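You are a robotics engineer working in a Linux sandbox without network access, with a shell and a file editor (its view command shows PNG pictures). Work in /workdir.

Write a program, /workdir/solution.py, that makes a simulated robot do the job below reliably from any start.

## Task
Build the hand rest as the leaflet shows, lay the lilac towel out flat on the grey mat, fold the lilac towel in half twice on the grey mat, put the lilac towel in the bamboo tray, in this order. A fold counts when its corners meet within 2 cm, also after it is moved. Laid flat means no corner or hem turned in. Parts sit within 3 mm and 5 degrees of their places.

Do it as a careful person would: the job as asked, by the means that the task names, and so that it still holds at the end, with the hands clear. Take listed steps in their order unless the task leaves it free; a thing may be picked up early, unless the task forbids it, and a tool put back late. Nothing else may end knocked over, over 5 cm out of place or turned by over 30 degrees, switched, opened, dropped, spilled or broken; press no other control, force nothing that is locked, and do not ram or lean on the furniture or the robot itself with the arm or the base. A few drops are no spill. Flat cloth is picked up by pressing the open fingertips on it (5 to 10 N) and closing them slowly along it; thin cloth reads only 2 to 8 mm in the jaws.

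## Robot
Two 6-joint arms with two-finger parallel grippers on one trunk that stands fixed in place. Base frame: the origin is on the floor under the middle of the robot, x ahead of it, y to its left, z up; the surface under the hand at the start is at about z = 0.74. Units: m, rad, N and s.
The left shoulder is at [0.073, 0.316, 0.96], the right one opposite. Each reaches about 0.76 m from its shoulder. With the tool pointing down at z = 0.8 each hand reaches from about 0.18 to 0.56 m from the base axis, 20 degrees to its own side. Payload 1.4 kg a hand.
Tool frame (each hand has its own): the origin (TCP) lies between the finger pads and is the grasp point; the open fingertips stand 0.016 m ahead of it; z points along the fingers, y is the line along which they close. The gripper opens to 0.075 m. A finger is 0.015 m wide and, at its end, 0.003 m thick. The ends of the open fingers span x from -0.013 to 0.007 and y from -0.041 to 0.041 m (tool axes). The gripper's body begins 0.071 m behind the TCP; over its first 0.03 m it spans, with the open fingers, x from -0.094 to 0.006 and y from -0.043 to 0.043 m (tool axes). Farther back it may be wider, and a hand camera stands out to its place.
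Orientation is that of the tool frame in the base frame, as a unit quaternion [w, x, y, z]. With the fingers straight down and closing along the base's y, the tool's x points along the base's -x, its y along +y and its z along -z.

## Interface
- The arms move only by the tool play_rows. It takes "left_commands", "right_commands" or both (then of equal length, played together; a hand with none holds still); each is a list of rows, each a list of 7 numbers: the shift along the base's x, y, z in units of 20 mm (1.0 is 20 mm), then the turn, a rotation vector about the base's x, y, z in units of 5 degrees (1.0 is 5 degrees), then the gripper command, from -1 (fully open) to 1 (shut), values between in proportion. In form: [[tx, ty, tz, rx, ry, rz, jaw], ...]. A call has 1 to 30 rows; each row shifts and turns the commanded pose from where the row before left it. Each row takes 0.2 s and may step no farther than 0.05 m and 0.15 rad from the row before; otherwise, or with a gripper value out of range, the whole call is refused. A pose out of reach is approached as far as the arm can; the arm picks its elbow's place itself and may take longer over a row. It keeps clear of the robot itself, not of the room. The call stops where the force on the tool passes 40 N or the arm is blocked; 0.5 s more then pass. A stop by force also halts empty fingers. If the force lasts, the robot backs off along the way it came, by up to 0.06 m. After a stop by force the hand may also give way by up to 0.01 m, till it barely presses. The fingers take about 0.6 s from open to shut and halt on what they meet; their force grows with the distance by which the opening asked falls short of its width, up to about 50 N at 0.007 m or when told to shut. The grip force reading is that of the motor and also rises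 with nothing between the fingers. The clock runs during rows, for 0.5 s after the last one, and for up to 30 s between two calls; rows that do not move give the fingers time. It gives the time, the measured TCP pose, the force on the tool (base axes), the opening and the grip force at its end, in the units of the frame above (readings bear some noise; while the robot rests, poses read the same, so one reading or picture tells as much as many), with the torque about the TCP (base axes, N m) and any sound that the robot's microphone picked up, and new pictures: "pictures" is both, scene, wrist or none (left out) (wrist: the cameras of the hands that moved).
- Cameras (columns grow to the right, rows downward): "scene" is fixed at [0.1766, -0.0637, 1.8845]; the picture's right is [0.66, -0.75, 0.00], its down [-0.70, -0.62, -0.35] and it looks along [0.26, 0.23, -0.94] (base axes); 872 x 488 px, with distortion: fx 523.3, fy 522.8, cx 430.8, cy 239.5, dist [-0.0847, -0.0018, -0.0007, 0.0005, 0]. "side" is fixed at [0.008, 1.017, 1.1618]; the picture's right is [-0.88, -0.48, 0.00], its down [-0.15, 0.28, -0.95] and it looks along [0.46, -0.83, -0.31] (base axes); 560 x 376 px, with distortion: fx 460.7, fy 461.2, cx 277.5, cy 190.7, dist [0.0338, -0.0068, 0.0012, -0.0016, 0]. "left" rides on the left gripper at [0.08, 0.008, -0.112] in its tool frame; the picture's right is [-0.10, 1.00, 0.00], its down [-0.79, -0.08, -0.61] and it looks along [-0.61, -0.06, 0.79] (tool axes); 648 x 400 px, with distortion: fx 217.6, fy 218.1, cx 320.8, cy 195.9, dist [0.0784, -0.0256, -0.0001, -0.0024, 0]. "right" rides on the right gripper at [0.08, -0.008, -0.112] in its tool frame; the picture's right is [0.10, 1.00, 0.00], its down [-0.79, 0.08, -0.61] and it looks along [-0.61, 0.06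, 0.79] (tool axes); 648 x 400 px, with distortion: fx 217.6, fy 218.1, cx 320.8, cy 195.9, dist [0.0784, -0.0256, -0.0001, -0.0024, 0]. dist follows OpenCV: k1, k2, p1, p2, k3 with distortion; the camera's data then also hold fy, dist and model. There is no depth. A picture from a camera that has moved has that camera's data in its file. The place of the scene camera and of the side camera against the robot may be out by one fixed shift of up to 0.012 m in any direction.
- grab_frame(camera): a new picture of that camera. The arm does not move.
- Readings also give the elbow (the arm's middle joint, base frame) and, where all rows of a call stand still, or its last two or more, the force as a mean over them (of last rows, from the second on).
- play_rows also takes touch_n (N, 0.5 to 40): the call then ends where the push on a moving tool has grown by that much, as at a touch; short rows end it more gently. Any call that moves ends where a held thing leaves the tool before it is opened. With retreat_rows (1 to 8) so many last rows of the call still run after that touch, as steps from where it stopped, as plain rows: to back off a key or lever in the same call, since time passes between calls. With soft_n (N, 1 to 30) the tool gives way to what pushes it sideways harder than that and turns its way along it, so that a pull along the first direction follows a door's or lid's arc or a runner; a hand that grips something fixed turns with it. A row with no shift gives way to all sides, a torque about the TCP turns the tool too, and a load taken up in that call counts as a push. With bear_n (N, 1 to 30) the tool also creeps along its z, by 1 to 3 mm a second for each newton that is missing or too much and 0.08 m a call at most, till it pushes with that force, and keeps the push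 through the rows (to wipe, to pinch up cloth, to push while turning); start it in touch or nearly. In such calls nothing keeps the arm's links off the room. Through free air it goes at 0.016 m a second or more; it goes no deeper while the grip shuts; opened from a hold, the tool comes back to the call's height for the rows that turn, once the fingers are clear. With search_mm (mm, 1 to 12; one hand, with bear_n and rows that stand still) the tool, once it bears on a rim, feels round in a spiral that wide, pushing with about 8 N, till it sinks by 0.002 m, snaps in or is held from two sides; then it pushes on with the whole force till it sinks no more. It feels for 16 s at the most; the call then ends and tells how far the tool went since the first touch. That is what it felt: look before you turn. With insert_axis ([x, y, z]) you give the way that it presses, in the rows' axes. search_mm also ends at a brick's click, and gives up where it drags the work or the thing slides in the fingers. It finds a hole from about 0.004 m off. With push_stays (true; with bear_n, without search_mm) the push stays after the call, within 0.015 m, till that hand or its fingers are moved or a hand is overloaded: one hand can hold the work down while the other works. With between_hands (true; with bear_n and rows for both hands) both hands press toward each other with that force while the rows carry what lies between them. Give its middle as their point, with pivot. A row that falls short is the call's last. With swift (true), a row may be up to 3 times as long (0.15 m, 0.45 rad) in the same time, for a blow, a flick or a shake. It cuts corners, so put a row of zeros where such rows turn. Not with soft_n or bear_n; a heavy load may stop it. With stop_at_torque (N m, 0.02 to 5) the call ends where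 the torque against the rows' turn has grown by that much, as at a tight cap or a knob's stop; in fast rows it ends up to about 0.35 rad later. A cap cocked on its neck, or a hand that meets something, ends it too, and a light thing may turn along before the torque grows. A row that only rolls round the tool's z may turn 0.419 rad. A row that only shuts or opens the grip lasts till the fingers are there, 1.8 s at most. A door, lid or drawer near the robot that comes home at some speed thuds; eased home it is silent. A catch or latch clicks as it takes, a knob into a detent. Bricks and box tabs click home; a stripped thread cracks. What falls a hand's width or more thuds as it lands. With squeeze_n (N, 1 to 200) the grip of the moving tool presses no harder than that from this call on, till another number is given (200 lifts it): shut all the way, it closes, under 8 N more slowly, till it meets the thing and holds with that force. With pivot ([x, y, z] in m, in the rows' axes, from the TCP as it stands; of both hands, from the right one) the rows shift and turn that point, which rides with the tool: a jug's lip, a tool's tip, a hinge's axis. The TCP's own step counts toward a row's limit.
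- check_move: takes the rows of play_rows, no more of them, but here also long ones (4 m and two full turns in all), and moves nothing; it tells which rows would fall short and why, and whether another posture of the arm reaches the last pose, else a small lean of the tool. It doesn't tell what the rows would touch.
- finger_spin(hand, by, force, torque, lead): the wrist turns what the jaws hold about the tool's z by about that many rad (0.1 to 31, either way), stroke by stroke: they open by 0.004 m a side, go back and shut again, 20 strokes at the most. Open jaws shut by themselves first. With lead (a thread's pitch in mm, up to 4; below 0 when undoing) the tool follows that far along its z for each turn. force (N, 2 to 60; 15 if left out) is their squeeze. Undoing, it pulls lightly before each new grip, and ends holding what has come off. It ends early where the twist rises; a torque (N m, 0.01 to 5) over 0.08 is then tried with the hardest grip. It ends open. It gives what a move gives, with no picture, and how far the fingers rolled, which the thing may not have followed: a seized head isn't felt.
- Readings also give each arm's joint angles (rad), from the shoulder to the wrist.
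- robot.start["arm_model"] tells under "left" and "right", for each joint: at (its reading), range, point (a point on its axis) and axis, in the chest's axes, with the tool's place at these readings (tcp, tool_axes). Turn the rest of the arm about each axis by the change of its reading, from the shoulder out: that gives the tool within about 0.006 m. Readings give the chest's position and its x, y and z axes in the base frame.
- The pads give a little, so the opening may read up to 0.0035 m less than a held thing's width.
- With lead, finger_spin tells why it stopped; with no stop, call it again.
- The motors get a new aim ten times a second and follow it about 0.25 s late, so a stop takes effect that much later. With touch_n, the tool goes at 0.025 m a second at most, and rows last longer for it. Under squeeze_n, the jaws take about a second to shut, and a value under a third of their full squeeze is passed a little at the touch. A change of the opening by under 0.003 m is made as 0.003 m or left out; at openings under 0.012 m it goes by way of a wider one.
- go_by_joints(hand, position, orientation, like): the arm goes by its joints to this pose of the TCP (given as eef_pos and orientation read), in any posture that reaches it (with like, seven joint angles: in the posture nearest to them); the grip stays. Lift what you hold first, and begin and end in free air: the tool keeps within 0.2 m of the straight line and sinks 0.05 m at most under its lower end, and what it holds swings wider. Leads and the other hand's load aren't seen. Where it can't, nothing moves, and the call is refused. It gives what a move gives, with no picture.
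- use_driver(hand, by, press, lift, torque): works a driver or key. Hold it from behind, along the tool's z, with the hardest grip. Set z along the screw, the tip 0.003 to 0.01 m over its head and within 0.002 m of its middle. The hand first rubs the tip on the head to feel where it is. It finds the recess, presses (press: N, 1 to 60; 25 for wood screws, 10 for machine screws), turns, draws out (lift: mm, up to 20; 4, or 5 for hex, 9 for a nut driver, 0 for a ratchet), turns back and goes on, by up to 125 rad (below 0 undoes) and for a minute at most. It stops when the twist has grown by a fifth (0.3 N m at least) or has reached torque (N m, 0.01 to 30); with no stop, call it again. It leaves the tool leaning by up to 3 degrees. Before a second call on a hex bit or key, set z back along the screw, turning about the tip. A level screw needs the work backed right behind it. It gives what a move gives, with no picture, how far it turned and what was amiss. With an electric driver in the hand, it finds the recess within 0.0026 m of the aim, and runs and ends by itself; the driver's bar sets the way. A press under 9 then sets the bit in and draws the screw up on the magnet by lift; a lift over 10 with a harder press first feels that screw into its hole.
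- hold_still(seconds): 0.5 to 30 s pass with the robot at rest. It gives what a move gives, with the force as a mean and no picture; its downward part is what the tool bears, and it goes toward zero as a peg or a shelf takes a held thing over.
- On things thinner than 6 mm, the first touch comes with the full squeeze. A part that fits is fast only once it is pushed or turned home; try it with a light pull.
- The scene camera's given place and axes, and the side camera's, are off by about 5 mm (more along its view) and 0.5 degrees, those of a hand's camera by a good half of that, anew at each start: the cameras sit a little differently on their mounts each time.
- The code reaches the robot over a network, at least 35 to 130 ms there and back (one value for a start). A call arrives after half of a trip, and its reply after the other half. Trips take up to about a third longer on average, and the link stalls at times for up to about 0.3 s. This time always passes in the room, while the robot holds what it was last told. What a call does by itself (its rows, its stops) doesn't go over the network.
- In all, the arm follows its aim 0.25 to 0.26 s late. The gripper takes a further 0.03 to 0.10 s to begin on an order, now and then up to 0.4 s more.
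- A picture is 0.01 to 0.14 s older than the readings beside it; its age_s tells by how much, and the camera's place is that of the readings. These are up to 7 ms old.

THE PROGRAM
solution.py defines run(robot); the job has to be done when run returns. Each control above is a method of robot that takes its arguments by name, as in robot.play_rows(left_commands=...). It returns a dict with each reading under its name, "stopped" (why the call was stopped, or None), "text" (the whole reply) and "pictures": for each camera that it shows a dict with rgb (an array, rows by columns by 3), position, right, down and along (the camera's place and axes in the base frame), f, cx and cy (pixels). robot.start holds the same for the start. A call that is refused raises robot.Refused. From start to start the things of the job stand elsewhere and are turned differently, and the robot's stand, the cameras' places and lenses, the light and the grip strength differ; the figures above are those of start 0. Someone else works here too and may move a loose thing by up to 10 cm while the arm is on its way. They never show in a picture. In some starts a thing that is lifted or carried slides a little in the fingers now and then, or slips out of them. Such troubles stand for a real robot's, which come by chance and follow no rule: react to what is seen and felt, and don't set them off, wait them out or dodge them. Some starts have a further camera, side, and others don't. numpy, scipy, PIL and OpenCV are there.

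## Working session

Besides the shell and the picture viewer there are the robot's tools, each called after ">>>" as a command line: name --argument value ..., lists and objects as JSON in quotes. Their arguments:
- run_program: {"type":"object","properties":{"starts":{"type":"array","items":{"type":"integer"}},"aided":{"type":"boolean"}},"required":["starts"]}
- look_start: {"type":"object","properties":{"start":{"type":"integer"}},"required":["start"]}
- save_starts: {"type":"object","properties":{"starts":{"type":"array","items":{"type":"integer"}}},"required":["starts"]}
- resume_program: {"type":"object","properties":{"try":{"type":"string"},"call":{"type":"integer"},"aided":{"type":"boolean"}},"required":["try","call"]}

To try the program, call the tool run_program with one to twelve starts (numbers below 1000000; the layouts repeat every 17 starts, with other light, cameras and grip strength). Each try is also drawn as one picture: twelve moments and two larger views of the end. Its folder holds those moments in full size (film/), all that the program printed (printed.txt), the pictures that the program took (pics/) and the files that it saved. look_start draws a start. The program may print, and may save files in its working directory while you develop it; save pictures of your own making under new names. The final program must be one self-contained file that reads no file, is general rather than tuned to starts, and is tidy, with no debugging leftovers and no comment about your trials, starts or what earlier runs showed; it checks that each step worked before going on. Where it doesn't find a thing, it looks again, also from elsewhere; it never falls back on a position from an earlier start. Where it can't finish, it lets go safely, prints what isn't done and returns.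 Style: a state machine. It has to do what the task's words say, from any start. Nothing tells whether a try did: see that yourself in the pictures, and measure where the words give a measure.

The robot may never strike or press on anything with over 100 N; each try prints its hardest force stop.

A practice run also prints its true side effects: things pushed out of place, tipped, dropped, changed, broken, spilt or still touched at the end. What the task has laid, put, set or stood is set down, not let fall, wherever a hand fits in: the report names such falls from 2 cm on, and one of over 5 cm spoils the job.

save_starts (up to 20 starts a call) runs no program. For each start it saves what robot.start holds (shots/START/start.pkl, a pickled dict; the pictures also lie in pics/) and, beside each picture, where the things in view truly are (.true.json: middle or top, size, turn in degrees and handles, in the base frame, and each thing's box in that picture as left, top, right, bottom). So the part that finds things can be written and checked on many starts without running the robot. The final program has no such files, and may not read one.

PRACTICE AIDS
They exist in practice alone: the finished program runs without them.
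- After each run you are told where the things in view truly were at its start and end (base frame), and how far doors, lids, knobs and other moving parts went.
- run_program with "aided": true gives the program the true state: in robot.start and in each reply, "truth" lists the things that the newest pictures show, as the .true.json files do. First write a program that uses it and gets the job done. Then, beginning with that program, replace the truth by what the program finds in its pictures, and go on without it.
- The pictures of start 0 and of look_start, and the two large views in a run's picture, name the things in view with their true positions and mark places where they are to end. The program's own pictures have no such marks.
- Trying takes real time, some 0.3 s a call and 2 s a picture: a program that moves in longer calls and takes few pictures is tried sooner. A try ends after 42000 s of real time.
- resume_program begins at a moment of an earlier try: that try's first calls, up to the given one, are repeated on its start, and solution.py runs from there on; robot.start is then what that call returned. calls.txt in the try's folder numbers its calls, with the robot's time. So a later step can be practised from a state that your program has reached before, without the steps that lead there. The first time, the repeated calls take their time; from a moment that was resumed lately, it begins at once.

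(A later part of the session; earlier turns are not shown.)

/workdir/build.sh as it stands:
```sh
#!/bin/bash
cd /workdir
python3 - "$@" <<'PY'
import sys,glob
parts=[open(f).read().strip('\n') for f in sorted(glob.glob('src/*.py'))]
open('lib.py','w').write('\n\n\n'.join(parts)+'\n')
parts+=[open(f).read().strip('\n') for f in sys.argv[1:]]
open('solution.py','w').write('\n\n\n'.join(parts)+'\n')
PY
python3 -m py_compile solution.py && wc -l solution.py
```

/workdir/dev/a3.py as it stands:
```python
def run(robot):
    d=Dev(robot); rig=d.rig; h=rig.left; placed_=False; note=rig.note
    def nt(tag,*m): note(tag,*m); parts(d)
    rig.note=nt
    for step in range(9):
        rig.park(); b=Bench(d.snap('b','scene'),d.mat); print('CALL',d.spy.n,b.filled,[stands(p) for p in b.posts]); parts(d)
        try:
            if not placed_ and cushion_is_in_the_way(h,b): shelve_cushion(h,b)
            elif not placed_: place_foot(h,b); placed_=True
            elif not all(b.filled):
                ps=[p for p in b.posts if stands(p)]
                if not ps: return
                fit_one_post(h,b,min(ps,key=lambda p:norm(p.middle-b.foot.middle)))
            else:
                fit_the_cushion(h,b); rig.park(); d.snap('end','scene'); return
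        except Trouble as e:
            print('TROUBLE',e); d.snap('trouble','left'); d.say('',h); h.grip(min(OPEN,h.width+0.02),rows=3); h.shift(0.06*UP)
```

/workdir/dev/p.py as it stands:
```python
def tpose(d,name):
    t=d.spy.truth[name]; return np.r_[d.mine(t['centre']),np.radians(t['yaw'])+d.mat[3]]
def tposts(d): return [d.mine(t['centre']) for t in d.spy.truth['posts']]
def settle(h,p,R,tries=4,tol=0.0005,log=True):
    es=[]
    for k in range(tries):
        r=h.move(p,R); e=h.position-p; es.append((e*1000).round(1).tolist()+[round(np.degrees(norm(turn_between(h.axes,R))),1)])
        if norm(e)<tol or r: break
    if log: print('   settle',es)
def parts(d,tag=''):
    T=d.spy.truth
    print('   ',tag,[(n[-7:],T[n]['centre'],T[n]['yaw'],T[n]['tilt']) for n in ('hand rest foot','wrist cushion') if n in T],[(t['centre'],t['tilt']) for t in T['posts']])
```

>>> run_program --starts '[7,3,12]' --aided true

```text
start 7: the program ran to its end; ended at 258 s after 186 calls; force stops 0; side effects: none; picture: runs/024_start7/film.png
truly, at the start (base frame, m): hand rest foot middle [0.443, 0.247, 0.749], turned -165.0 degrees; wrist cushion middle [0.509, 0.427, 0.76], turned 13.0 degrees; gold post middle [0.282, 0.334, 0.772], turned 173.0 degrees; gold post middle [0.312, 0.422, 0.772], turned 31.0 degrees; gold post middle [0.301, 0.253, 0.772], turned -93.0 degrees; lilac towel middle [0.416, -0.357, 0.761], its own corners [[0.507, -0.294, 0.743], [0.453, -0.402, 0.743], [0.451, -0.466, 0.748], [0.314, -0.263, 0.75]], 32% lying open; grey mat top [0.462, 0.0, 0.741], turned -90.0 degrees; tray top [0.627, -0.33, 0.745], turned -90.0 degrees
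truly, at the end (base frame, m): hand rest foot middle [0.459, 0.305, 0.749], turned -180.0 degrees; wrist cushion middle [0.509, 0.427, 0.76], turned 13.0 degrees; gold post middle [0.389, 0.304, 0.78], turned 165.0 degrees; gold post middle [0.473, 0.303, 0.791], turned 6.0 degrees; gold post middle [0.529, 0.305, 0.78], turned -81.0 degrees; lilac towel middle [0.416, -0.357, 0.761], its own corners [[0.507, -0.294, 0.743], [0.453, -0.402, 0.743], [0.451, -0.466, 0.748], [0.314, -0.263, 0.75]], 32% lying open; grey mat top [0.462, 0.0, 0.741], turned -90.0 degrees; tray top [0.627, -0.33, 0.745], turned -90.0 degrees; leaflet middle [0.82, 0.201, 0.873], turned -86.0 degrees
 0.305, 0.749], -180.0, 0), ('cushion', [0.509, 0.427, 0.76], 13.0, 0)] [([0.476, 0.303, 0.791], 0), ([0.312, 0.422, 0.772], 0), ([0.529, 0.305, 0.78], 0)]
[113] over <472.7 306.1 747.9 | 0.1 -0.1 -0.1> 0.75 <-5.9 0.3 -0.2 | 2.8 1.1 -0.0> 0.8108
[119] pressed -0.005809 [ -2.8   0.6 -19.6]
CALL 123 [True, False, True] [np.True_]
     [('st foot', [0.459, 0.305, 0.749], -180.0, 0), ('cushion', [0.509, 0.427, 0.76], 13.0, 0)] [([0.389, 0.304, 0.78], 0), ([0.312, 0.422, 0.772], 0), ([0.529, 0.305, 0.78], 0)]
[125] post <325.7 424.8 772.7 | 0.0 0.0 25.2> 0 plan(from <323.4 424.1 772.5 | 0.0 0.0 25.2> to <468.4 304.7 780.2 | 0.0 0.0 0.7> lift 0.035 cost 0.00 w 0.021)
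[129 t=181.7 real=218] took   l p=[322 424 776] w=21.2 f=[0 0 0]
     [('st foot', [0.459, 0.305, 0.749], -180.0, 0), ('cushion', [0.509, 0.427, 0.76], 13.0, 0)] [([0.389, 0.304, 0.78], 0), ([0.313, 0.422, 0.773], 1), ([0.529, 0.305, 0.78], 0)]
[133] over <469.6 306.6 748.5 | 0.0 -0.2 -0.0> 0.8602 <-7.7 1.6 6.9 | 1.6 4.4 0.0> 0.6765
[139] pressed 0.01656 [-5.6  0.1 16.1]
[141] over <470.9 305.3 748.5 | 0.0 -0.2 -0.2> 0.8837 <-2.9 0.1 2.4 | -1.1 2.1 -0.0> 0.6061
[147] pressed 0.0178 [ 0.5  0.4 17.4]
[149] over <468.3 304.9 748.4 | 0.0 -0.2 -0.2> 0.7529 <-5.4 1.3 -1.0 | -1.2 1.3 -0.0> 0.5556
[155] pressed 0.01701 [-4.5  1.3 16.6]
[157] over <468.2 304.8 748.6 | 0.0 -0.2 -0.2> 0.759 <-2.7 0.0 -4.9 | -0.7 -1.6 -0.0> 0.5476
[162] pressed 0.01295 [-1.   0.4 11.7]
TROUBLE the post would not go into its hole
[163 t=219.3 real=277]    l p=[483 303 792] w=21.0 f=[0 0 6]
CALL 167 [True, False, True] [np.True_]
     [('st foot', [0.459, 0.305, 0.749], -180.0, 0), ('cushion', [0.509, 0.427, 0.76], 13.0, 0)] [([0.389, 0.304, 0.78], 0), ([0.473, 0.303, 0.791], 0), ([0.529, 0.305, 0.78], 0)]
TROUBLE the post is not where it was
[170 t=231.4 real=291]    l p=[479 300 829] w=46.2 f=[1 0 0]
CALL 174 [True, False, True] [np.True_]
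     [('st foot', [0.459, 0.305, 0.749], -180.0, 0), ('cushion', [0.509, 0.427, 0.76], 13.0, 0)] [([0.389, 0.304, 0.78], 0), ([0.473, 0.303, 0.791], 0), ([0.529, 0.305, 0.78], 0)]
TROUBLE the post is not where it was
[177 t=243.1 real=303]    l p=[479 299 831] w=45.1 f=[0 1 1]
CALL 181 [True, False, True] [np.True_]
     [('st foot', [0.459, 0.305, 0.749], -180.0, 0), ('cushion', [0.509, 0.427, 0.76], 13.0, 0)] [([0.389, 0.304, 0.78], 0), ([0.473, 0.303, 0.791], 0), ([0.529, 0.305, 0.78], 0)]
TROUBLE the post is not where it was
[184 t=255.3 real=316]    l p=[479 300 829] w=46.2 f=[ 0 -1  0]

start 3: the program ran to its end; ended at 237 s after 156 calls; force stops 0; side effects: none; picture: runs/024_start3/film.png
truly, at the start (base frame, m): hand rest foot middle [0.641, 0.435, 0.749], turned 78.0 degrees; wrist cushion middle [0.494, 0.513, 0.76], turned 64.0 degrees; gold post middle [0.383, 0.397, 0.772], turned -6.0 degrees; gold post middle [0.342, 0.414, 0.772], turned 12.0 degrees; gold post middle [0.388, 0.564, 0.772], turned -144.0 degrees; lilac towel middle [0.442, -0.239, 0.759], its own corners [[0.511, -0.144, 0.743], [0.48, -0.274, 0.743], [0.515, -0.323, 0.746], [0.297, -0.2, 0.75]], 35% lying open; grey mat top [0.512, 0.1, 0.741], turned -90.0 degrees; tray top [0.677, -0.23, 0.745], turned -90.0 degrees
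truly, at the end (base frame, m): hand rest foot middle [0.438, 0.49, 0.749], turned 179.0 degrees; wrist cushion middle [0.469, 0.254, 0.761], turned 30.0 degrees; gold post middle [0.499, 0.511, 0.769], turned -148.0 degrees; gold post middle [0.412, 0.488, 0.769], turned 89.0 degrees; gold post middle [0.368, 0.491, 0.78], turned 179.0 degrees; lilac towel middle [0.442, -0.239, 0.759], its own corners [[0.511, -0.144, 0.743], [0.48, -0.274, 0.743], [0.515, -0.323, 0.746], [0.297, -0.2, 0.75]], 35% lying open; grey mat top [0.512, 0.1, 0.741], turned -90.0 degrees; tray top [0.677, -0.23, 0.745], turned -90.0 degrees; leaflet middle [0.867, 0.375, 0.873], turned -98.0 degrees
.791], 0)]
TROUBLE the post is not where it was
[94 t=144.4 real=172]    l p=[517 527 828] w=45.2 f=[-3 -2  0]
CALL 98 [False, False, False] [np.True_, np.True_, np.True_]
     [('st foot', [0.438, 0.49, 0.749], 179.0, 0), ('cushion', [0.469, 0.254, 0.761], 30.0, 0)] [([0.383, 0.397, 0.772], 0), ([0.342, 0.414, 0.772], 0), ([0.508, 0.508, 0.791], 0)]
[100] post <505.9 526.6 772.6 | 0.0 0.0 134.8> 0 plan(from <516.0 530.4 772.5 | 0.0 0.0 134.8> to <369.4 502.4 779.9 | 0.0 0.0 33.2> lift 0.035 cost 0.09 w 0.021)
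[107 t=166.0 real=193] took   l p=[507 524 778] w=20.7 f=[0 0 1]
     [('st foot', [0.438, 0.49, 0.749], 179.0, 0), ('cushion', [0.469, 0.254, 0.761], 30.0, 0)] [([0.383, 0.397, 0.772], 0), ([0.342, 0.414, 0.772], 0), ([0.508, 0.508, 0.791], 0)]
[111] over <442.2 502.0 748.6 | -0.1 -0.0 178.7> 0.7363 <-2.3 -0.5 1.9 | 1.5 -0.5 0.0> 0.4688
[116] pressed -0.005295 [ -1.6  -0.  -19.1]
CALL 120 [False, False, True] [np.True_, np.True_]
     [('st foot', [0.438, 0.49, 0.749], 179.0, 0), ('cushion', [0.469, 0.254, 0.761], 30.0, 0)] [([0.383, 0.397, 0.772], 0), ([0.342, 0.414, 0.772], 0), ([0.368, 0.49, 0.78], 0)]
[122] post <380.9 409.3 772.1 | 0.0 0.0 0.8> 0 plan(from <384.0 410.4 772.5 | 0.0 0.0 0.8> to <509.5 500.1 780.0 | 0.0 0.0 -66.0> lift 0.035 cost 0.02 w 0.021)
[126 t=194.7 real=225] took   l p=[378 409 776] w=21.3 f=[0 0 0]
     [('st foot', [0.438, 0.49, 0.749], 179.0, 0), ('cushion', [0.469, 0.254, 0.761], 30.0, 0)] [([0.384, 0.396, 0.773], 1), ([0.342, 0.414, 0.772], 0), ([0.368, 0.49, 0.78], 0)]
[130] over <439.6 501.6 746.4 | -0.0 -0.0 177.5> 0.3812 <-0.3 -0.4 0.0 | 0.9 1.7 -0.0> 0.7879
TROUBLE the post and its hole cannot be made out
[131 t=200.8 real=237]    l p=[508 503 808] w=21.3 f=[-2  0 -1]
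CALL 135 [True, False, True] [np.True_]
     [('st foot', [0.438, 0.49, 0.749], 179.0, 0), ('cushion', [0.469, 0.254, 0.761], 30.0, 0)] [([0.499, 0.511, 0.769], 90), ([0.342, 0.414, 0.772], 0), ([0.368, 0.49, 0.78], 0)]
[137] post <339.1 426.7 772.0 | 0.0 0.0 24.3> 0 plan(from <345.0 428.4 772.5 | 0.0 0.0 24.3> to <439.5 501.0 780.0 | 0.0 0.0 27.9> lift 0.035 cost 0.00 w 0.021)
[144 t=220.8 real=257] took   l p=[337 425 778] w=20.9 f=[0 0 0]
     [('st foot', [0.438, 0.49, 0.749], 179.0, 0), ('cushion', [0.469, 0.254, 0.761], 30.0, 0)] [([0.499, 0.511, 0.769], 90), ([0.342, 0.414, 0.773], 1), ([0.368, 0.49, 0.78], 0)]
[148] over <438.7 504.6 746.8 | -0.1 0.0 179.1> 0.8476 <-9.1 1.8 9.0 | 2.6 5.0 -0.0> 0.7429
[154] pressed -0.007669 [-0.9 -1.3 -7.5]

start 12: the program ran to its end; ended at 168 s after 107 calls; force stops 0; side effects: none; picture: runs/024_start12/film.png
truly, at the start (base frame, m): hand rest foot middle [0.419, 0.344, 0.749], turned 5.0 degrees; wrist cushion middle [0.409, 0.523, 0.76], turned 23.0 degrees; gold post middle [0.406, 0.256, 0.772], turned -168.0 degrees; gold post middle [0.286, 0.349, 0.772], turned -92.0 degrees; gold post middle [0.505, 0.264, 0.772], turned 27.0 degrees; lilac towel middle [0.383, -0.278, 0.759], its own corners [[0.479, -0.212, 0.745], [0.421, -0.321, 0.743], [0.403, -0.403, 0.743], [0.287, -0.179, 0.75]], 36% lying open; grey mat top [0.462, 0.05, 0.741], turned -90.0 degrees; tray top [0.627, -0.28, 0.745], turned -90.0 degrees; bamboo tray middle [0.627, -0.28, 0.752], turned -90.0 degrees
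truly, at the end (base frame, m): hand rest foot middle [0.477, 0.414, 0.749], turned 15.0 degrees; wrist cushion middle [0.409, 0.523, 0.76], turned 23.0 degrees; gold post middle [0.406, 0.256, 0.772], turned -168.0 degrees; gold post middle [0.286, 0.349, 0.772], turned -92.0 degrees; gold post middle [0.547, 0.402, 0.791], turned -49.0 degrees; lilac towel middle [0.383, -0.278, 0.759], its own corners [[0.479, -0.212, 0.745], [0.421, -0.321, 0.743], [0.403, -0.403, 0.743], [0.287, -0.179, 0.75]], 36% lying open; grey mat top [0.462, 0.05, 0.741], turned -90.0 degrees; tray top [0.627, -0.28, 0.745], turned -90.0 degrees; leaflet middle [0.768, 0.362, 0.873], turned -81.0 degrees
rad)']
CALL 74 [False, False, False] [np.True_, np.True_, np.True_]
     [('st foot', [0.477, 0.414, 0.749], 15.0, 0), ('cushion', [0.409, 0.523, 0.76], 23.0, 0)] [([0.406, 0.256, 0.772], 0), ([0.286, 0.349, 0.772], 0), ([0.547, 0.402, 0.791], 0)]
TROUBLE the post is not where it was
[77 t=117.0 real=140]    l p=[548 409 828] w=45.2 f=[0 0 0]
   !! 79 ['left hand out of reach, approached as far as the arm can: row 2 (row 2: joint 4 at its end (1 is at the shoulder); short by 0.018 m and 0.0 rad)']
CALL 81 [False, False, False] [np.True_, np.True_, np.True_]
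     [('st foot', [0.477, 0.414, 0.749], 15.0, 0), ('cushion', [0.409, 0.523, 0.76], 23.0, 0)] [([0.406, 0.256, 0.772], 0), ([0.286, 0.349, 0.772], 0), ([0.547, 0.402, 0.791], 0)]
TROUBLE the post is not where it was
[84 t=128.8 real=153]    l p=[549 409 827] w=47.1 f=[1 1 0]
   !! 86 ['left hand out of reach, approached as far as the arm can: row 2 (row 2: joint 4 at its end (1 is at the shoulder); short by 0.017 m and 0.0 rad)']
CALL 88 [False, False, False] [np.True_, np.True_, np.True_]
     [('st foot', [0.477, 0.414, 0.749], 15.0, 0), ('cushion', [0.409, 0.523, 0.76], 23.0, 0)] [([0.406, 0.256, 0.772], 0), ([0.286, 0.349, 0.772], 0), ([0.547, 0.402, 0.791], 0)]
TROUBLE the post is not where it was
[91 t=140.6 real=165]    l p=[548 406 830] w=46.4 f=[-4  0  1]
   !! 93 ['left hand out of reach, approached as far as the arm can: row 2 (row 2: joint 4 at its end (1 is at the shoulder); short by 0.017 m and 0.0 rad)']
CALL 95 [False, False, False] [np.True_, np.True_, np.True_]
     [('st foot', [0.477, 0.414, 0.749], 15.0, 0), ('cushion', [0.409, 0.523, 0.76], 23.0, 0)] [([0.406, 0.256, 0.772], 0), ([0.286, 0.349, 0.772], 0), ([0.547, 0.402, 0.791], 0)]
TROUBLE the post is not where it was
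[98 t=152.6 real=179]    l p=[551 406 825] w=46.4 f=[-3 -1  0]
   !! 100 ['left hand out of reach, approached as far as the arm can: row 2 (row 2: joint 4 at its end (1 is at the shoulder); short by 0.017 m and 0.0 rad)']
CALL 102 [False, False, False] [np.True_, np.True_, np.True_]
     [('st foot', [0.477, 0.414, 0.749], 15.0, 0), ('cushion', [0.409, 0.523, 0.76], 23.0, 0)] [([0.406, 0.256, 0.772], 0), ([0.286, 0.349, 0.772], 0), ([0.547, 0.402, 0.791], 0)]
TROUBLE the post is not where it was
[105 t=164.9 real=192]    l p=[548 409 830] w=45.2 f=[-3 -1 -1]
   !! 107 ['left hand out of reach, approached as far as the arm can: row 2 (row 2: joint 4 at its end (1 is at the shoulder); short by 0.017 m and 0.0 rad)']
```

```bash
cd /workdir
for k in 7 3 12; do echo == $k; grep -v "^     \[(" runs/024_start$k/printed.txt | cut -c1-200; done
```

```text
== 7
CALL 3 [False, False, False] [np.True_, np.True_, np.True_]
[5] foot <455.0 245.9 746.8 | 0.1 0.1 14.4> 0.7937 plan(from <452.1 246.4 749.1 | 0.0 0.0 14.5> to <470.4 304.1 749.0 | 0.0 0.0 0.0> lift 0.012 cost 0.00 w 0.053)
[12 t=20.1 real=20] took   l p=[489 257 749] w=51.9 f=[-1  0  1]
[15 t=23.3 real=24] carried   l p=[508 305 770] w=51.2 f=[-2 -1 -5]
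CALL 24 [False, False, False] [np.True_, np.True_, np.True_]
[26] post <313.2 253.8 772.5 | 0.0 0.0 -10.6> 0 plan(from <311.4 253.1 772.5 | 0.0 0.0 -10.6> to <538.4 304.5 780.4 | 0.0 0.0 0.5> lift 0.035 cost 0.00 w 0.021)
[30 t=47.6 real=51] took   l p=[310 255 776] w=21.2 f=[0 0 1]
[34] over <470.7 306.2 749.3 | 0.0 -0.1 0.1> 1 <-4.9 1.6 4.0 | 1.3 2.8 0.0> 0.9062
[40] pressed 0.01634 [-1.2  0.6 15.2]
[42] over <470.9 305.2 748.6 | 0.0 -0.0 -0.1> 1 <5.4 -1.1 -3.3 | -1.4 -3.9 0.0> 0.8276
[48] pressed 0.004132 [-2.3  0.2 -0.1]
CALL 52 [False, False, True] [np.True_, np.True_]
[54] post <294.7 336.1 772.7 | 0.0 0.0 8.4> 0 plan(from <290.4 334.1 772.5 | 0.0 0.0 8.4> to <468.1 304.7 780.2 | 0.0 0.0 0.7> lift 0.035 cost 0.00 w 0.021)
[59 t=87.2 real=101] took   l p=[291 336 777] w=20.8 f=[0 0 0]
[63] over <471.2 304.6 748.0 | 0.1 -0.1 -0.3> 0.9417 <-5.9 1.0 3.9 | 0.7 4.5 0.0> 0.7353
[69] pressed 0.01595 [-5.   1.3 15.1]
[71] over <472.4 305.0 748.4 | 0.0 -0.1 -0.2> 0.931 <-7.1 0.8 5.4 | -0.0 3.8 -0.0> 0.5429
[77] pressed 0.01689 [-1.3  0.4 16.4]
[79] over <471.4 304.8 748.2 | 0.0 -0.1 -0.2> 0.8904 <-6.2 1.4 -6.2 | -1.9 -1.2 0.0> 0.5476
[83] pressed 0.01214 [-0.8  0.1 11.7]
[85] over <463.4 305.2 748.4 | 0.0 -0.1 -0.2> 0.7976 <-5.1 0.6 2.6 | -0.1 3.1 0.0> 0.5682
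[88] pressed 0.01373 [-0.9  0.4 11.9]
TROUBLE the post would not go into its hole
[89 t=120.9 real=152]    l p=[484 302 791] w=20.8 f=[-1  0  6]
CALL 93 [False, False, True] [np.True_, np.True_]
TROUBLE the post is not where it was
[96 t=133.6 real=167]    l p=[481 301 831] w=45.8 f=[0 0 1]
CALL 100 [False, False, True] [np.True_, np.True_]
[102] post <492.6 303.9 772.7 | 0.0 0.0 0.1> 0 plan(from <485.4 301.1 772.5 | 0.0 0.0 0.1> to <398.0 304.7 780.0 | 0.0 0.0 0.8> lift 0.035 cost 0.00 w 0.021)
[109 t=153.7 real=186] took   l p=[490 304 779] w=21.0 f=[-1  0  0]
[113] over <472.7 306.1 747.9 | 0.1 -0.1 -0.1> 0.75 <-5.9 0.3 -0.2 | 2.8 1.1 -0.0> 0.8108
[119] pressed -0.005809 [ -2.8   0.6 -19.6]
CALL 123 [True, False, True] [np.True_]
[125] post <325.7 424.8 772.7 | 0.0 0.0 25.2> 0 plan(from <323.4 424.1 772.5 | 0.0 0.0 25.2> to <468.4 304.7 780.2 | 0.0 0.0 0.7> lift 0.035 cost 0.00 w 0.021)
[129 t=181.7 real=218] took   l p=[322 424 776] w=21.2 f=[0 0 0]
[133] over <469.6 306.6 748.5 | 0.0 -0.2 -0.0> 0.8602 <-7.7 1.6 6.9 | 1.6 4.4 0.0> 0.6765
[139] pressed 0.01656 [-5.6  0.1 16.1]
[141] over <470.9 305.3 748.5 | 0.0 -0.2 -0.2> 0.8837 <-2.9 0.1 2.4 | -1.1 2.1 -0.0> 0.6061
[147] pressed 0.0178 [ 0.5  0.4 17.4]
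[149] over <468.3 304.9 748.4 | 0.0 -0.2 -0.2> 0.7529 <-5.4 1.3 -1.0 | -1.2 1.3 -0.0> 0.5556
[155] pressed 0.01701 [-4.5  1.3 16.6]
[157] over <468.2 304.8 748.6 | 0.0 -0.2 -0.2> 0.759 <-2.7 0.0 -4.9 | -0.7 -1.6 -0.0> 0.5476
[162] pressed 0.01295 [-1.   0.4 11.7]
TROUBLE the post would not go into its hole
[163 t=219.3 real=277]    l p=[483 303 792] w=21.0 f=[0 0 6]
CALL 167 [True, False, True] [np.True_]
TROUBLE the post is not where it was
[170 t=231.4 real=291]    l p=[479 300 829] w=46.2 f=[1 0 0]
CALL 174 [True, False, True] [np.True_]
TROUBLE the post is not where it was
[177 t=243.1 real=303]    l p=[479 299 831] w=45.1 f=[0 1 1]
CALL 181 [True, False, True] [np.True_]
TROUBLE the post is not where it was
[184 t=255.3 real=316]    l p=[479 300 829] w=46.2 f=[ 0 -1  0]
== 3
CALL 3 [False, False, False] [np.True_, np.True_, np.True_]
[5] cushion <494.6 526.4 758.3 | 0.0 0.1 63.3> 0.9038 plan(from <494.8 525.7 760.1 | 0.0 0.1 63.4> to <468.0 266.4 760.0 | 0.0 0.0 30.0> lift 0.012 cost 0.00 w 0.053)
TROUBLE the fingers met something over the cushion
[11 t=17.7 real=18]    l p=[485 508 748] w=75.0 f=[-1 -1  1]
CALL 15 [False, False, False] [np.True_, np.True_, np.True_]
[17] cushion <495.1 525.3 758.3 | 0.0 0.1 63.2> 0.9231 plan(from <494.8 525.7 760.1 | 0.0 0.1 63.3> to <468.0 266.4 760.0 | 0.0 0.0 30.0> lift 0.012 cost 0.00 w 0.053)
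[21 t=33.3 real=35] took   l p=[486 506 742] w=50.9 f=[-1  0  0]
CALL 31 [False, False, False] [np.True_, np.True_, np.True_]
[33] foot <643.3 448.8 746.6 | 0.2 0.2 78.7> 0.6534 plan(from <642.0 446.9 748.9 | 0.0 -0.0 78.3> to <438.0 506.4 749.0 | 0.0 0.0 180.0> lift 0.09 cost 0.45 w 0.053)
[40 t=62.9 real=71] took   l p=[638 415 755] w=46.5 f=[0 0 2]
[43 t=68.8 real=80] carried   l p=[483 504 854] w=46.4 f=[-2  0 -4]
CALL 52 [False, False, False] [np.True_, np.True_, np.True_]
[54] post <386.3 578.1 772.2 | 0.0 0.0 39.8> 0 plan(from <390.0 575.4 772.5 | 0.0 0.0 39.8> to <509.4 500.0 779.9 | 0.0 0.0 114.0> lift 0.035 cost 0.00 w 0.021)
[59 t=91.4 real=105] took   l p=[385 578 776] w=21.1 f=[1 0 1]
[63] over <439.7 505.6 746.8 | 0.2 -0.1 -179.0> 0.5429 <-8.0 1.8 6.1 | -1.7 4.3 -0.0> 0.8571
[69] pressed 0.01817 [ 0.3 -2.5 17.5]
[71] over <438.7 506.8 745.9 | 0.1 -0.1 -179.3> 0.5517 <-9.5 1.6 7.8 | 2.3 4.6 -0.0> 0.6757
[77] pressed -0.006791 [-2.3  0.  -6. ]
CALL 81 [False, False, False] [np.True_, np.True_, np.True_]
[83] post <506.0 526.6 772.6 | 0.0 0.0 134.8> 0 plan(from <516.0 530.4 772.5 | 0.0 0.0 134.8> to <369.5 502.4 779.9 | 0.0 0.0 33.2> lift 0.035 cost 0.09 w 0.021)
TROUBLE the fingers met something over the post
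[87 t=131.8 real=159]    l p=[508 524 782] w=46.2 f=[1 0 1]
CALL 91 [False, False, False] [np.True_, np.True_, np.True_]
TROUBLE the post is not where it was
[94 t=144.4 real=172]    l p=[517 527 828] w=45.2 f=[-3 -2  0]
CALL 98 [False, False, False] [np.True_, np.True_, np.True_]
[100] post <505.9 526.6 772.6 | 0.0 0.0 134.8> 0 plan(from <516.0 530.4 772.5 | 0.0 0.0 134.8> to <369.4 502.4 779.9 | 0.0 0.0 33.2> lift 0.035 cost 0.09 w 0.021)
[107 t=166.0 real=193] took   l p=[507 524 778] w=20.7 f=[0 0 1]
[111] over <442.2 502.0 748.6 | -0.1 -0.0 178.7> 0.7363 <-2.3 -0.5 1.9 | 1.5 -0.5 0.0> 0.4688
[116] pressed -0.005295 [ -1.6  -0.  -19.1]
CALL 120 [False, False, True] [np.True_, np.True_]
[122] post <380.9 409.3 772.1 | 0.0 0.0 0.8> 0 plan(from <384.0 410.4 772.5 | 0.0 0.0 0.8> to <509.5 500.1 780.0 | 0.0 0.0 -66.0> lift 0.035 cost 0.02 w 0.021)
[126 t=194.7 real=225] took   l p=[378 409 776] w=21.3 f=[0 0 0]
[130] over <439.6 501.6 746.4 | -0.0 -0.0 177.5> 0.3812 <-0.3 -0.4 0.0 | 0.9 1.7 -0.0> 0.7879
TROUBLE the post and its hole cannot be made out
[131 t=200.8 real=237]    l p=[508 503 808] w=21.3 f=[-2  0 -1]
CALL 135 [True, False, True] [np.True_]
[137] post <339.1 426.7 772.0 | 0.0 0.0 24.3> 0 plan(from <345.0 428.4 772.5 | 0.0 0.0 24.3> to <439.5 501.0 780.0 | 0.0 0.0 27.9> lift 0.035 cost 0.00 w 0.021)
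[144 t=220.8 real=257] took   l p=[337 425 778] w=20.9 f=[0 0 0]
[148] over <438.7 504.6 746.8 | -0.1 0.0 179.1> 0.8476 <-9.1 1.8 9.0 | 2.6 5.0 -0.0> 0.7429
[154] pressed -0.007669 [-0.9 -1.3 -7.5]
== 12
CALL 3 [False, False, False] [np.True_, np.True_, np.True_]
[5] foot <405.9 354.1 748.9 | 0.0 -0.0 5.2> 0.284 plan(from <410.0 348.3 748.9 | 0.0 -0.0 5.3> to <440.1 419.2 749.0 | 0.0 0.0 15.0> lift 0.012 cost 0.00 w 0.053)
TROUBLE the foot is not where it was
[6 t=11.7 real=13]    l p=[445 354 785] w=66.9 f=[1 0 1]
CALL 10 [False, False, False] [np.True_, np.True_, np.True_]
[12] foot <462.4 377.5 748.7 | 0.0 0.2 4.5> 0.717 plan(from <459.2 377.2 748.7 | 0.0 0.0 5.2> to <470.1 419.2 749.0 | 0.0 0.0 15.0> lift 0.012 cost 0.00 w 0.053)
[16 t=30.5 real=32] took   l p=[497 383 750] w=52.8 f=[-2  0  3]
[19 t=33.6 real=37] carried   l p=[504 430 769] w=52.8 f=[-2 -1 -5]
CALL 27 [False, False, False] [np.True_, np.True_, np.True_]
[29] post <498.8 269.2 773.0 | 0.0 0.0 -4.0> 0 plan(from <497.1 269.2 772.5 | 0.0 0.0 -4.0> to <535.0 437.0 779.8 | 0.0 0.0 -73.9> lift 0.035 cost 0.00 w 0.021)
[36 t=60.8 real=66] took   l p=[497 270 779] w=21.3 f=[-1  0  0]
[40] over <469.0 418.3 749.0 | 0.0 0.1 13.3> 0.6014 <-8.7 2.2 9.7 | 2.0 7.7 0.0> 0.8889
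[46] pressed 0.01926 [-1.5  3.6 18.7]
[48] over <469.6 416.5 749.9 | -0.0 0.3 14.6> 0.8851 <-8.2 -0.0 6.8 | 0.2 4.1 0.0> 0.7027
[54] pressed 0.007901 [0.4 0.1 7.6]
[56] over <469.5 416.7 750.9 | 0.0 0.4 14.8> 0.8993 <-7.6 2.9 7.1 | 1.8 3.1 -0.0> 0.6389
[60] pressed 0.01418 [ 0.  -0.2 13.5]
[62] over <468.4 418.1 750.6 | 0.1 0.6 15.0> 0.8512 <5.7 -1.7 -5.2 | 0.7 -2.5 -0.0> 0.2571
TROUBLE the post and its hole cannot be made out
[63 t=91.3 real=114]    l p=[539 409 788] w=20.9 f=[-2 -1 -1]
   !! 65 ['left hand out of reach, approached as far as the arm can: row 2 (row 2: joint 4 at its end (1 is at the shoulder); short by 0.008 m and 0.0 rad)']
CALL 67 [False, False, False] [np.True_, np.True_, np.True_]
TROUBLE the post is not where it was
[70 t=104.8 real=128]    l p=[546 406 831] w=46.0 f=[-4 -1 -1]
   !! 72 ['left hand out of reach, approached as far as the arm can: row 2 (row 2: joint 4 at its end (1 is at the shoulder); short by 0.011 m and 0.0 rad)']
CALL 74 [False, False, False] [np.True_, np.True_, np.True_]
TROUBLE the post is not where it was
[77 t=117.0 real=140]    l p=[548 409 828] w=45.2 f=[0 0 0]
   !! 79 ['left hand out of reach, approached as far as the arm can: row 2 (row 2: joint 4 at its end (1 is at the shoulder); short by 0.018 m and 0.0 rad)']
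CALL 81 [False, False, False] [np.True_, np.True_, np.True_]
TROUBLE the post is not where it was
[84 t=128.8 real=153]    l p=[549 409 827] w=47.1 f=[1 1 0]
   !! 86 ['left hand out of reach, approached as far as the arm can: row 2 (row 2: joint 4 at its end (1 is at the shoulder); short by 0.017 m and 0.0 rad)']
CALL 88 [False, False, False] [np.True_, np.True_, np.True_]
TROUBLE the post is not where it was
[91 t=140.6 real=165]    l p=[548 406 830] w=46.4 f=[-4  0  1]
   !! 93 ['left hand out of reach, approached as far as the arm can: row 2 (row 2: joint 4 at its end (1 is at the shoulder); short by 0.017 m and 0.0 rad)']
CALL 95 [False, False, False] [np.True_, np.True_, np.True_]
TROUBLE the post is not where it was
[98 t=152.6 real=179]    l p=[551 406 825] w=46.4 f=[-3 -1  0]
   !! 100 ['left hand out of reach, approached as far as the arm can: row 2 (row 2: joint 4 at its end (1 is at the shoulder); short by 0.017 m and 0.0 rad)']
CALL 102 [False, False, False] [np.True_, np.True_, np.True_]
TROUBLE the post is not where it was
[105 t=164.9 real=192]    l p=[548 409 830] w=45.2 f=[-3 -1 -1]
   !! 107 ['left hand out of reach, approached as far as the arm can: row 2 (row 2: joint 4 at its end (1 is at the shoulder); short by 0.017 m and 0.0 rad)']
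```

```bash
cd /workdir && wc -l src/*.py dev/*.py && cat build.sh
```

```text
    45 src/00_head.py
   153 src/10_geom.py
   133 src/20_camera.py
   249 src/30_rig.py
   155 src/40_calib.py
   237 src/45_parts_sight.py
    77 src/50_towel_sight.py
   112 src/55_transfer.py
   179 src/57_assembly.py
   194 src/60_towel.py
    16 dev/a1.py
    11 dev/a2.py
    17 dev/a3.py
    18 dev/b1.py
    28 dev/cal_data.py
    24 dev/cam0.py
    19 dev/crop.py
    28 dev/e1.py
     3 dev/e2.py
    10 dev/e3.py
    22 dev/e4.py
     4 dev/e5.py
    64 dev/fit0.py
    34 dev/fit1.py
    58 dev/grip_fit.py
    72 dev/h.py
    33 dev/k0.py
    47 dev/m0.py
    19 dev/mkset.py
    12 dev/p.py
    11 dev/sheet.py
    20 dev/t.py
    13 dev/t_b.py
    21 dev/t_cal.py
    15 dev/t_col.py
    20 dev/t_dim.py
    25 dev/t_dim2.py
    18 dev/t_p1.py
    14 dev/t_plan.py
    15 dev/t_tw.py
    20 dev/truth.py
    33 dev/vis.py
    10 dev/zoom.py
  2308 total
#!/bin/bash
cd /workdir
python3 - "$@" <<'PY'
import sys,glob
parts=[open(f).read().strip('\n') for f in sorted(glob.glob('src/*.py'))]
open('lib.py','w').write('\n\n\n'.join(parts)+'\n')
parts+=[open(f).read().strip('\n') for f in sys.argv[1:]]
open('solution.py','w').write('\n\n\n'.join(parts)+'\n')
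PY
python3 -m py_compile solution.py && wc -l solution.py
```

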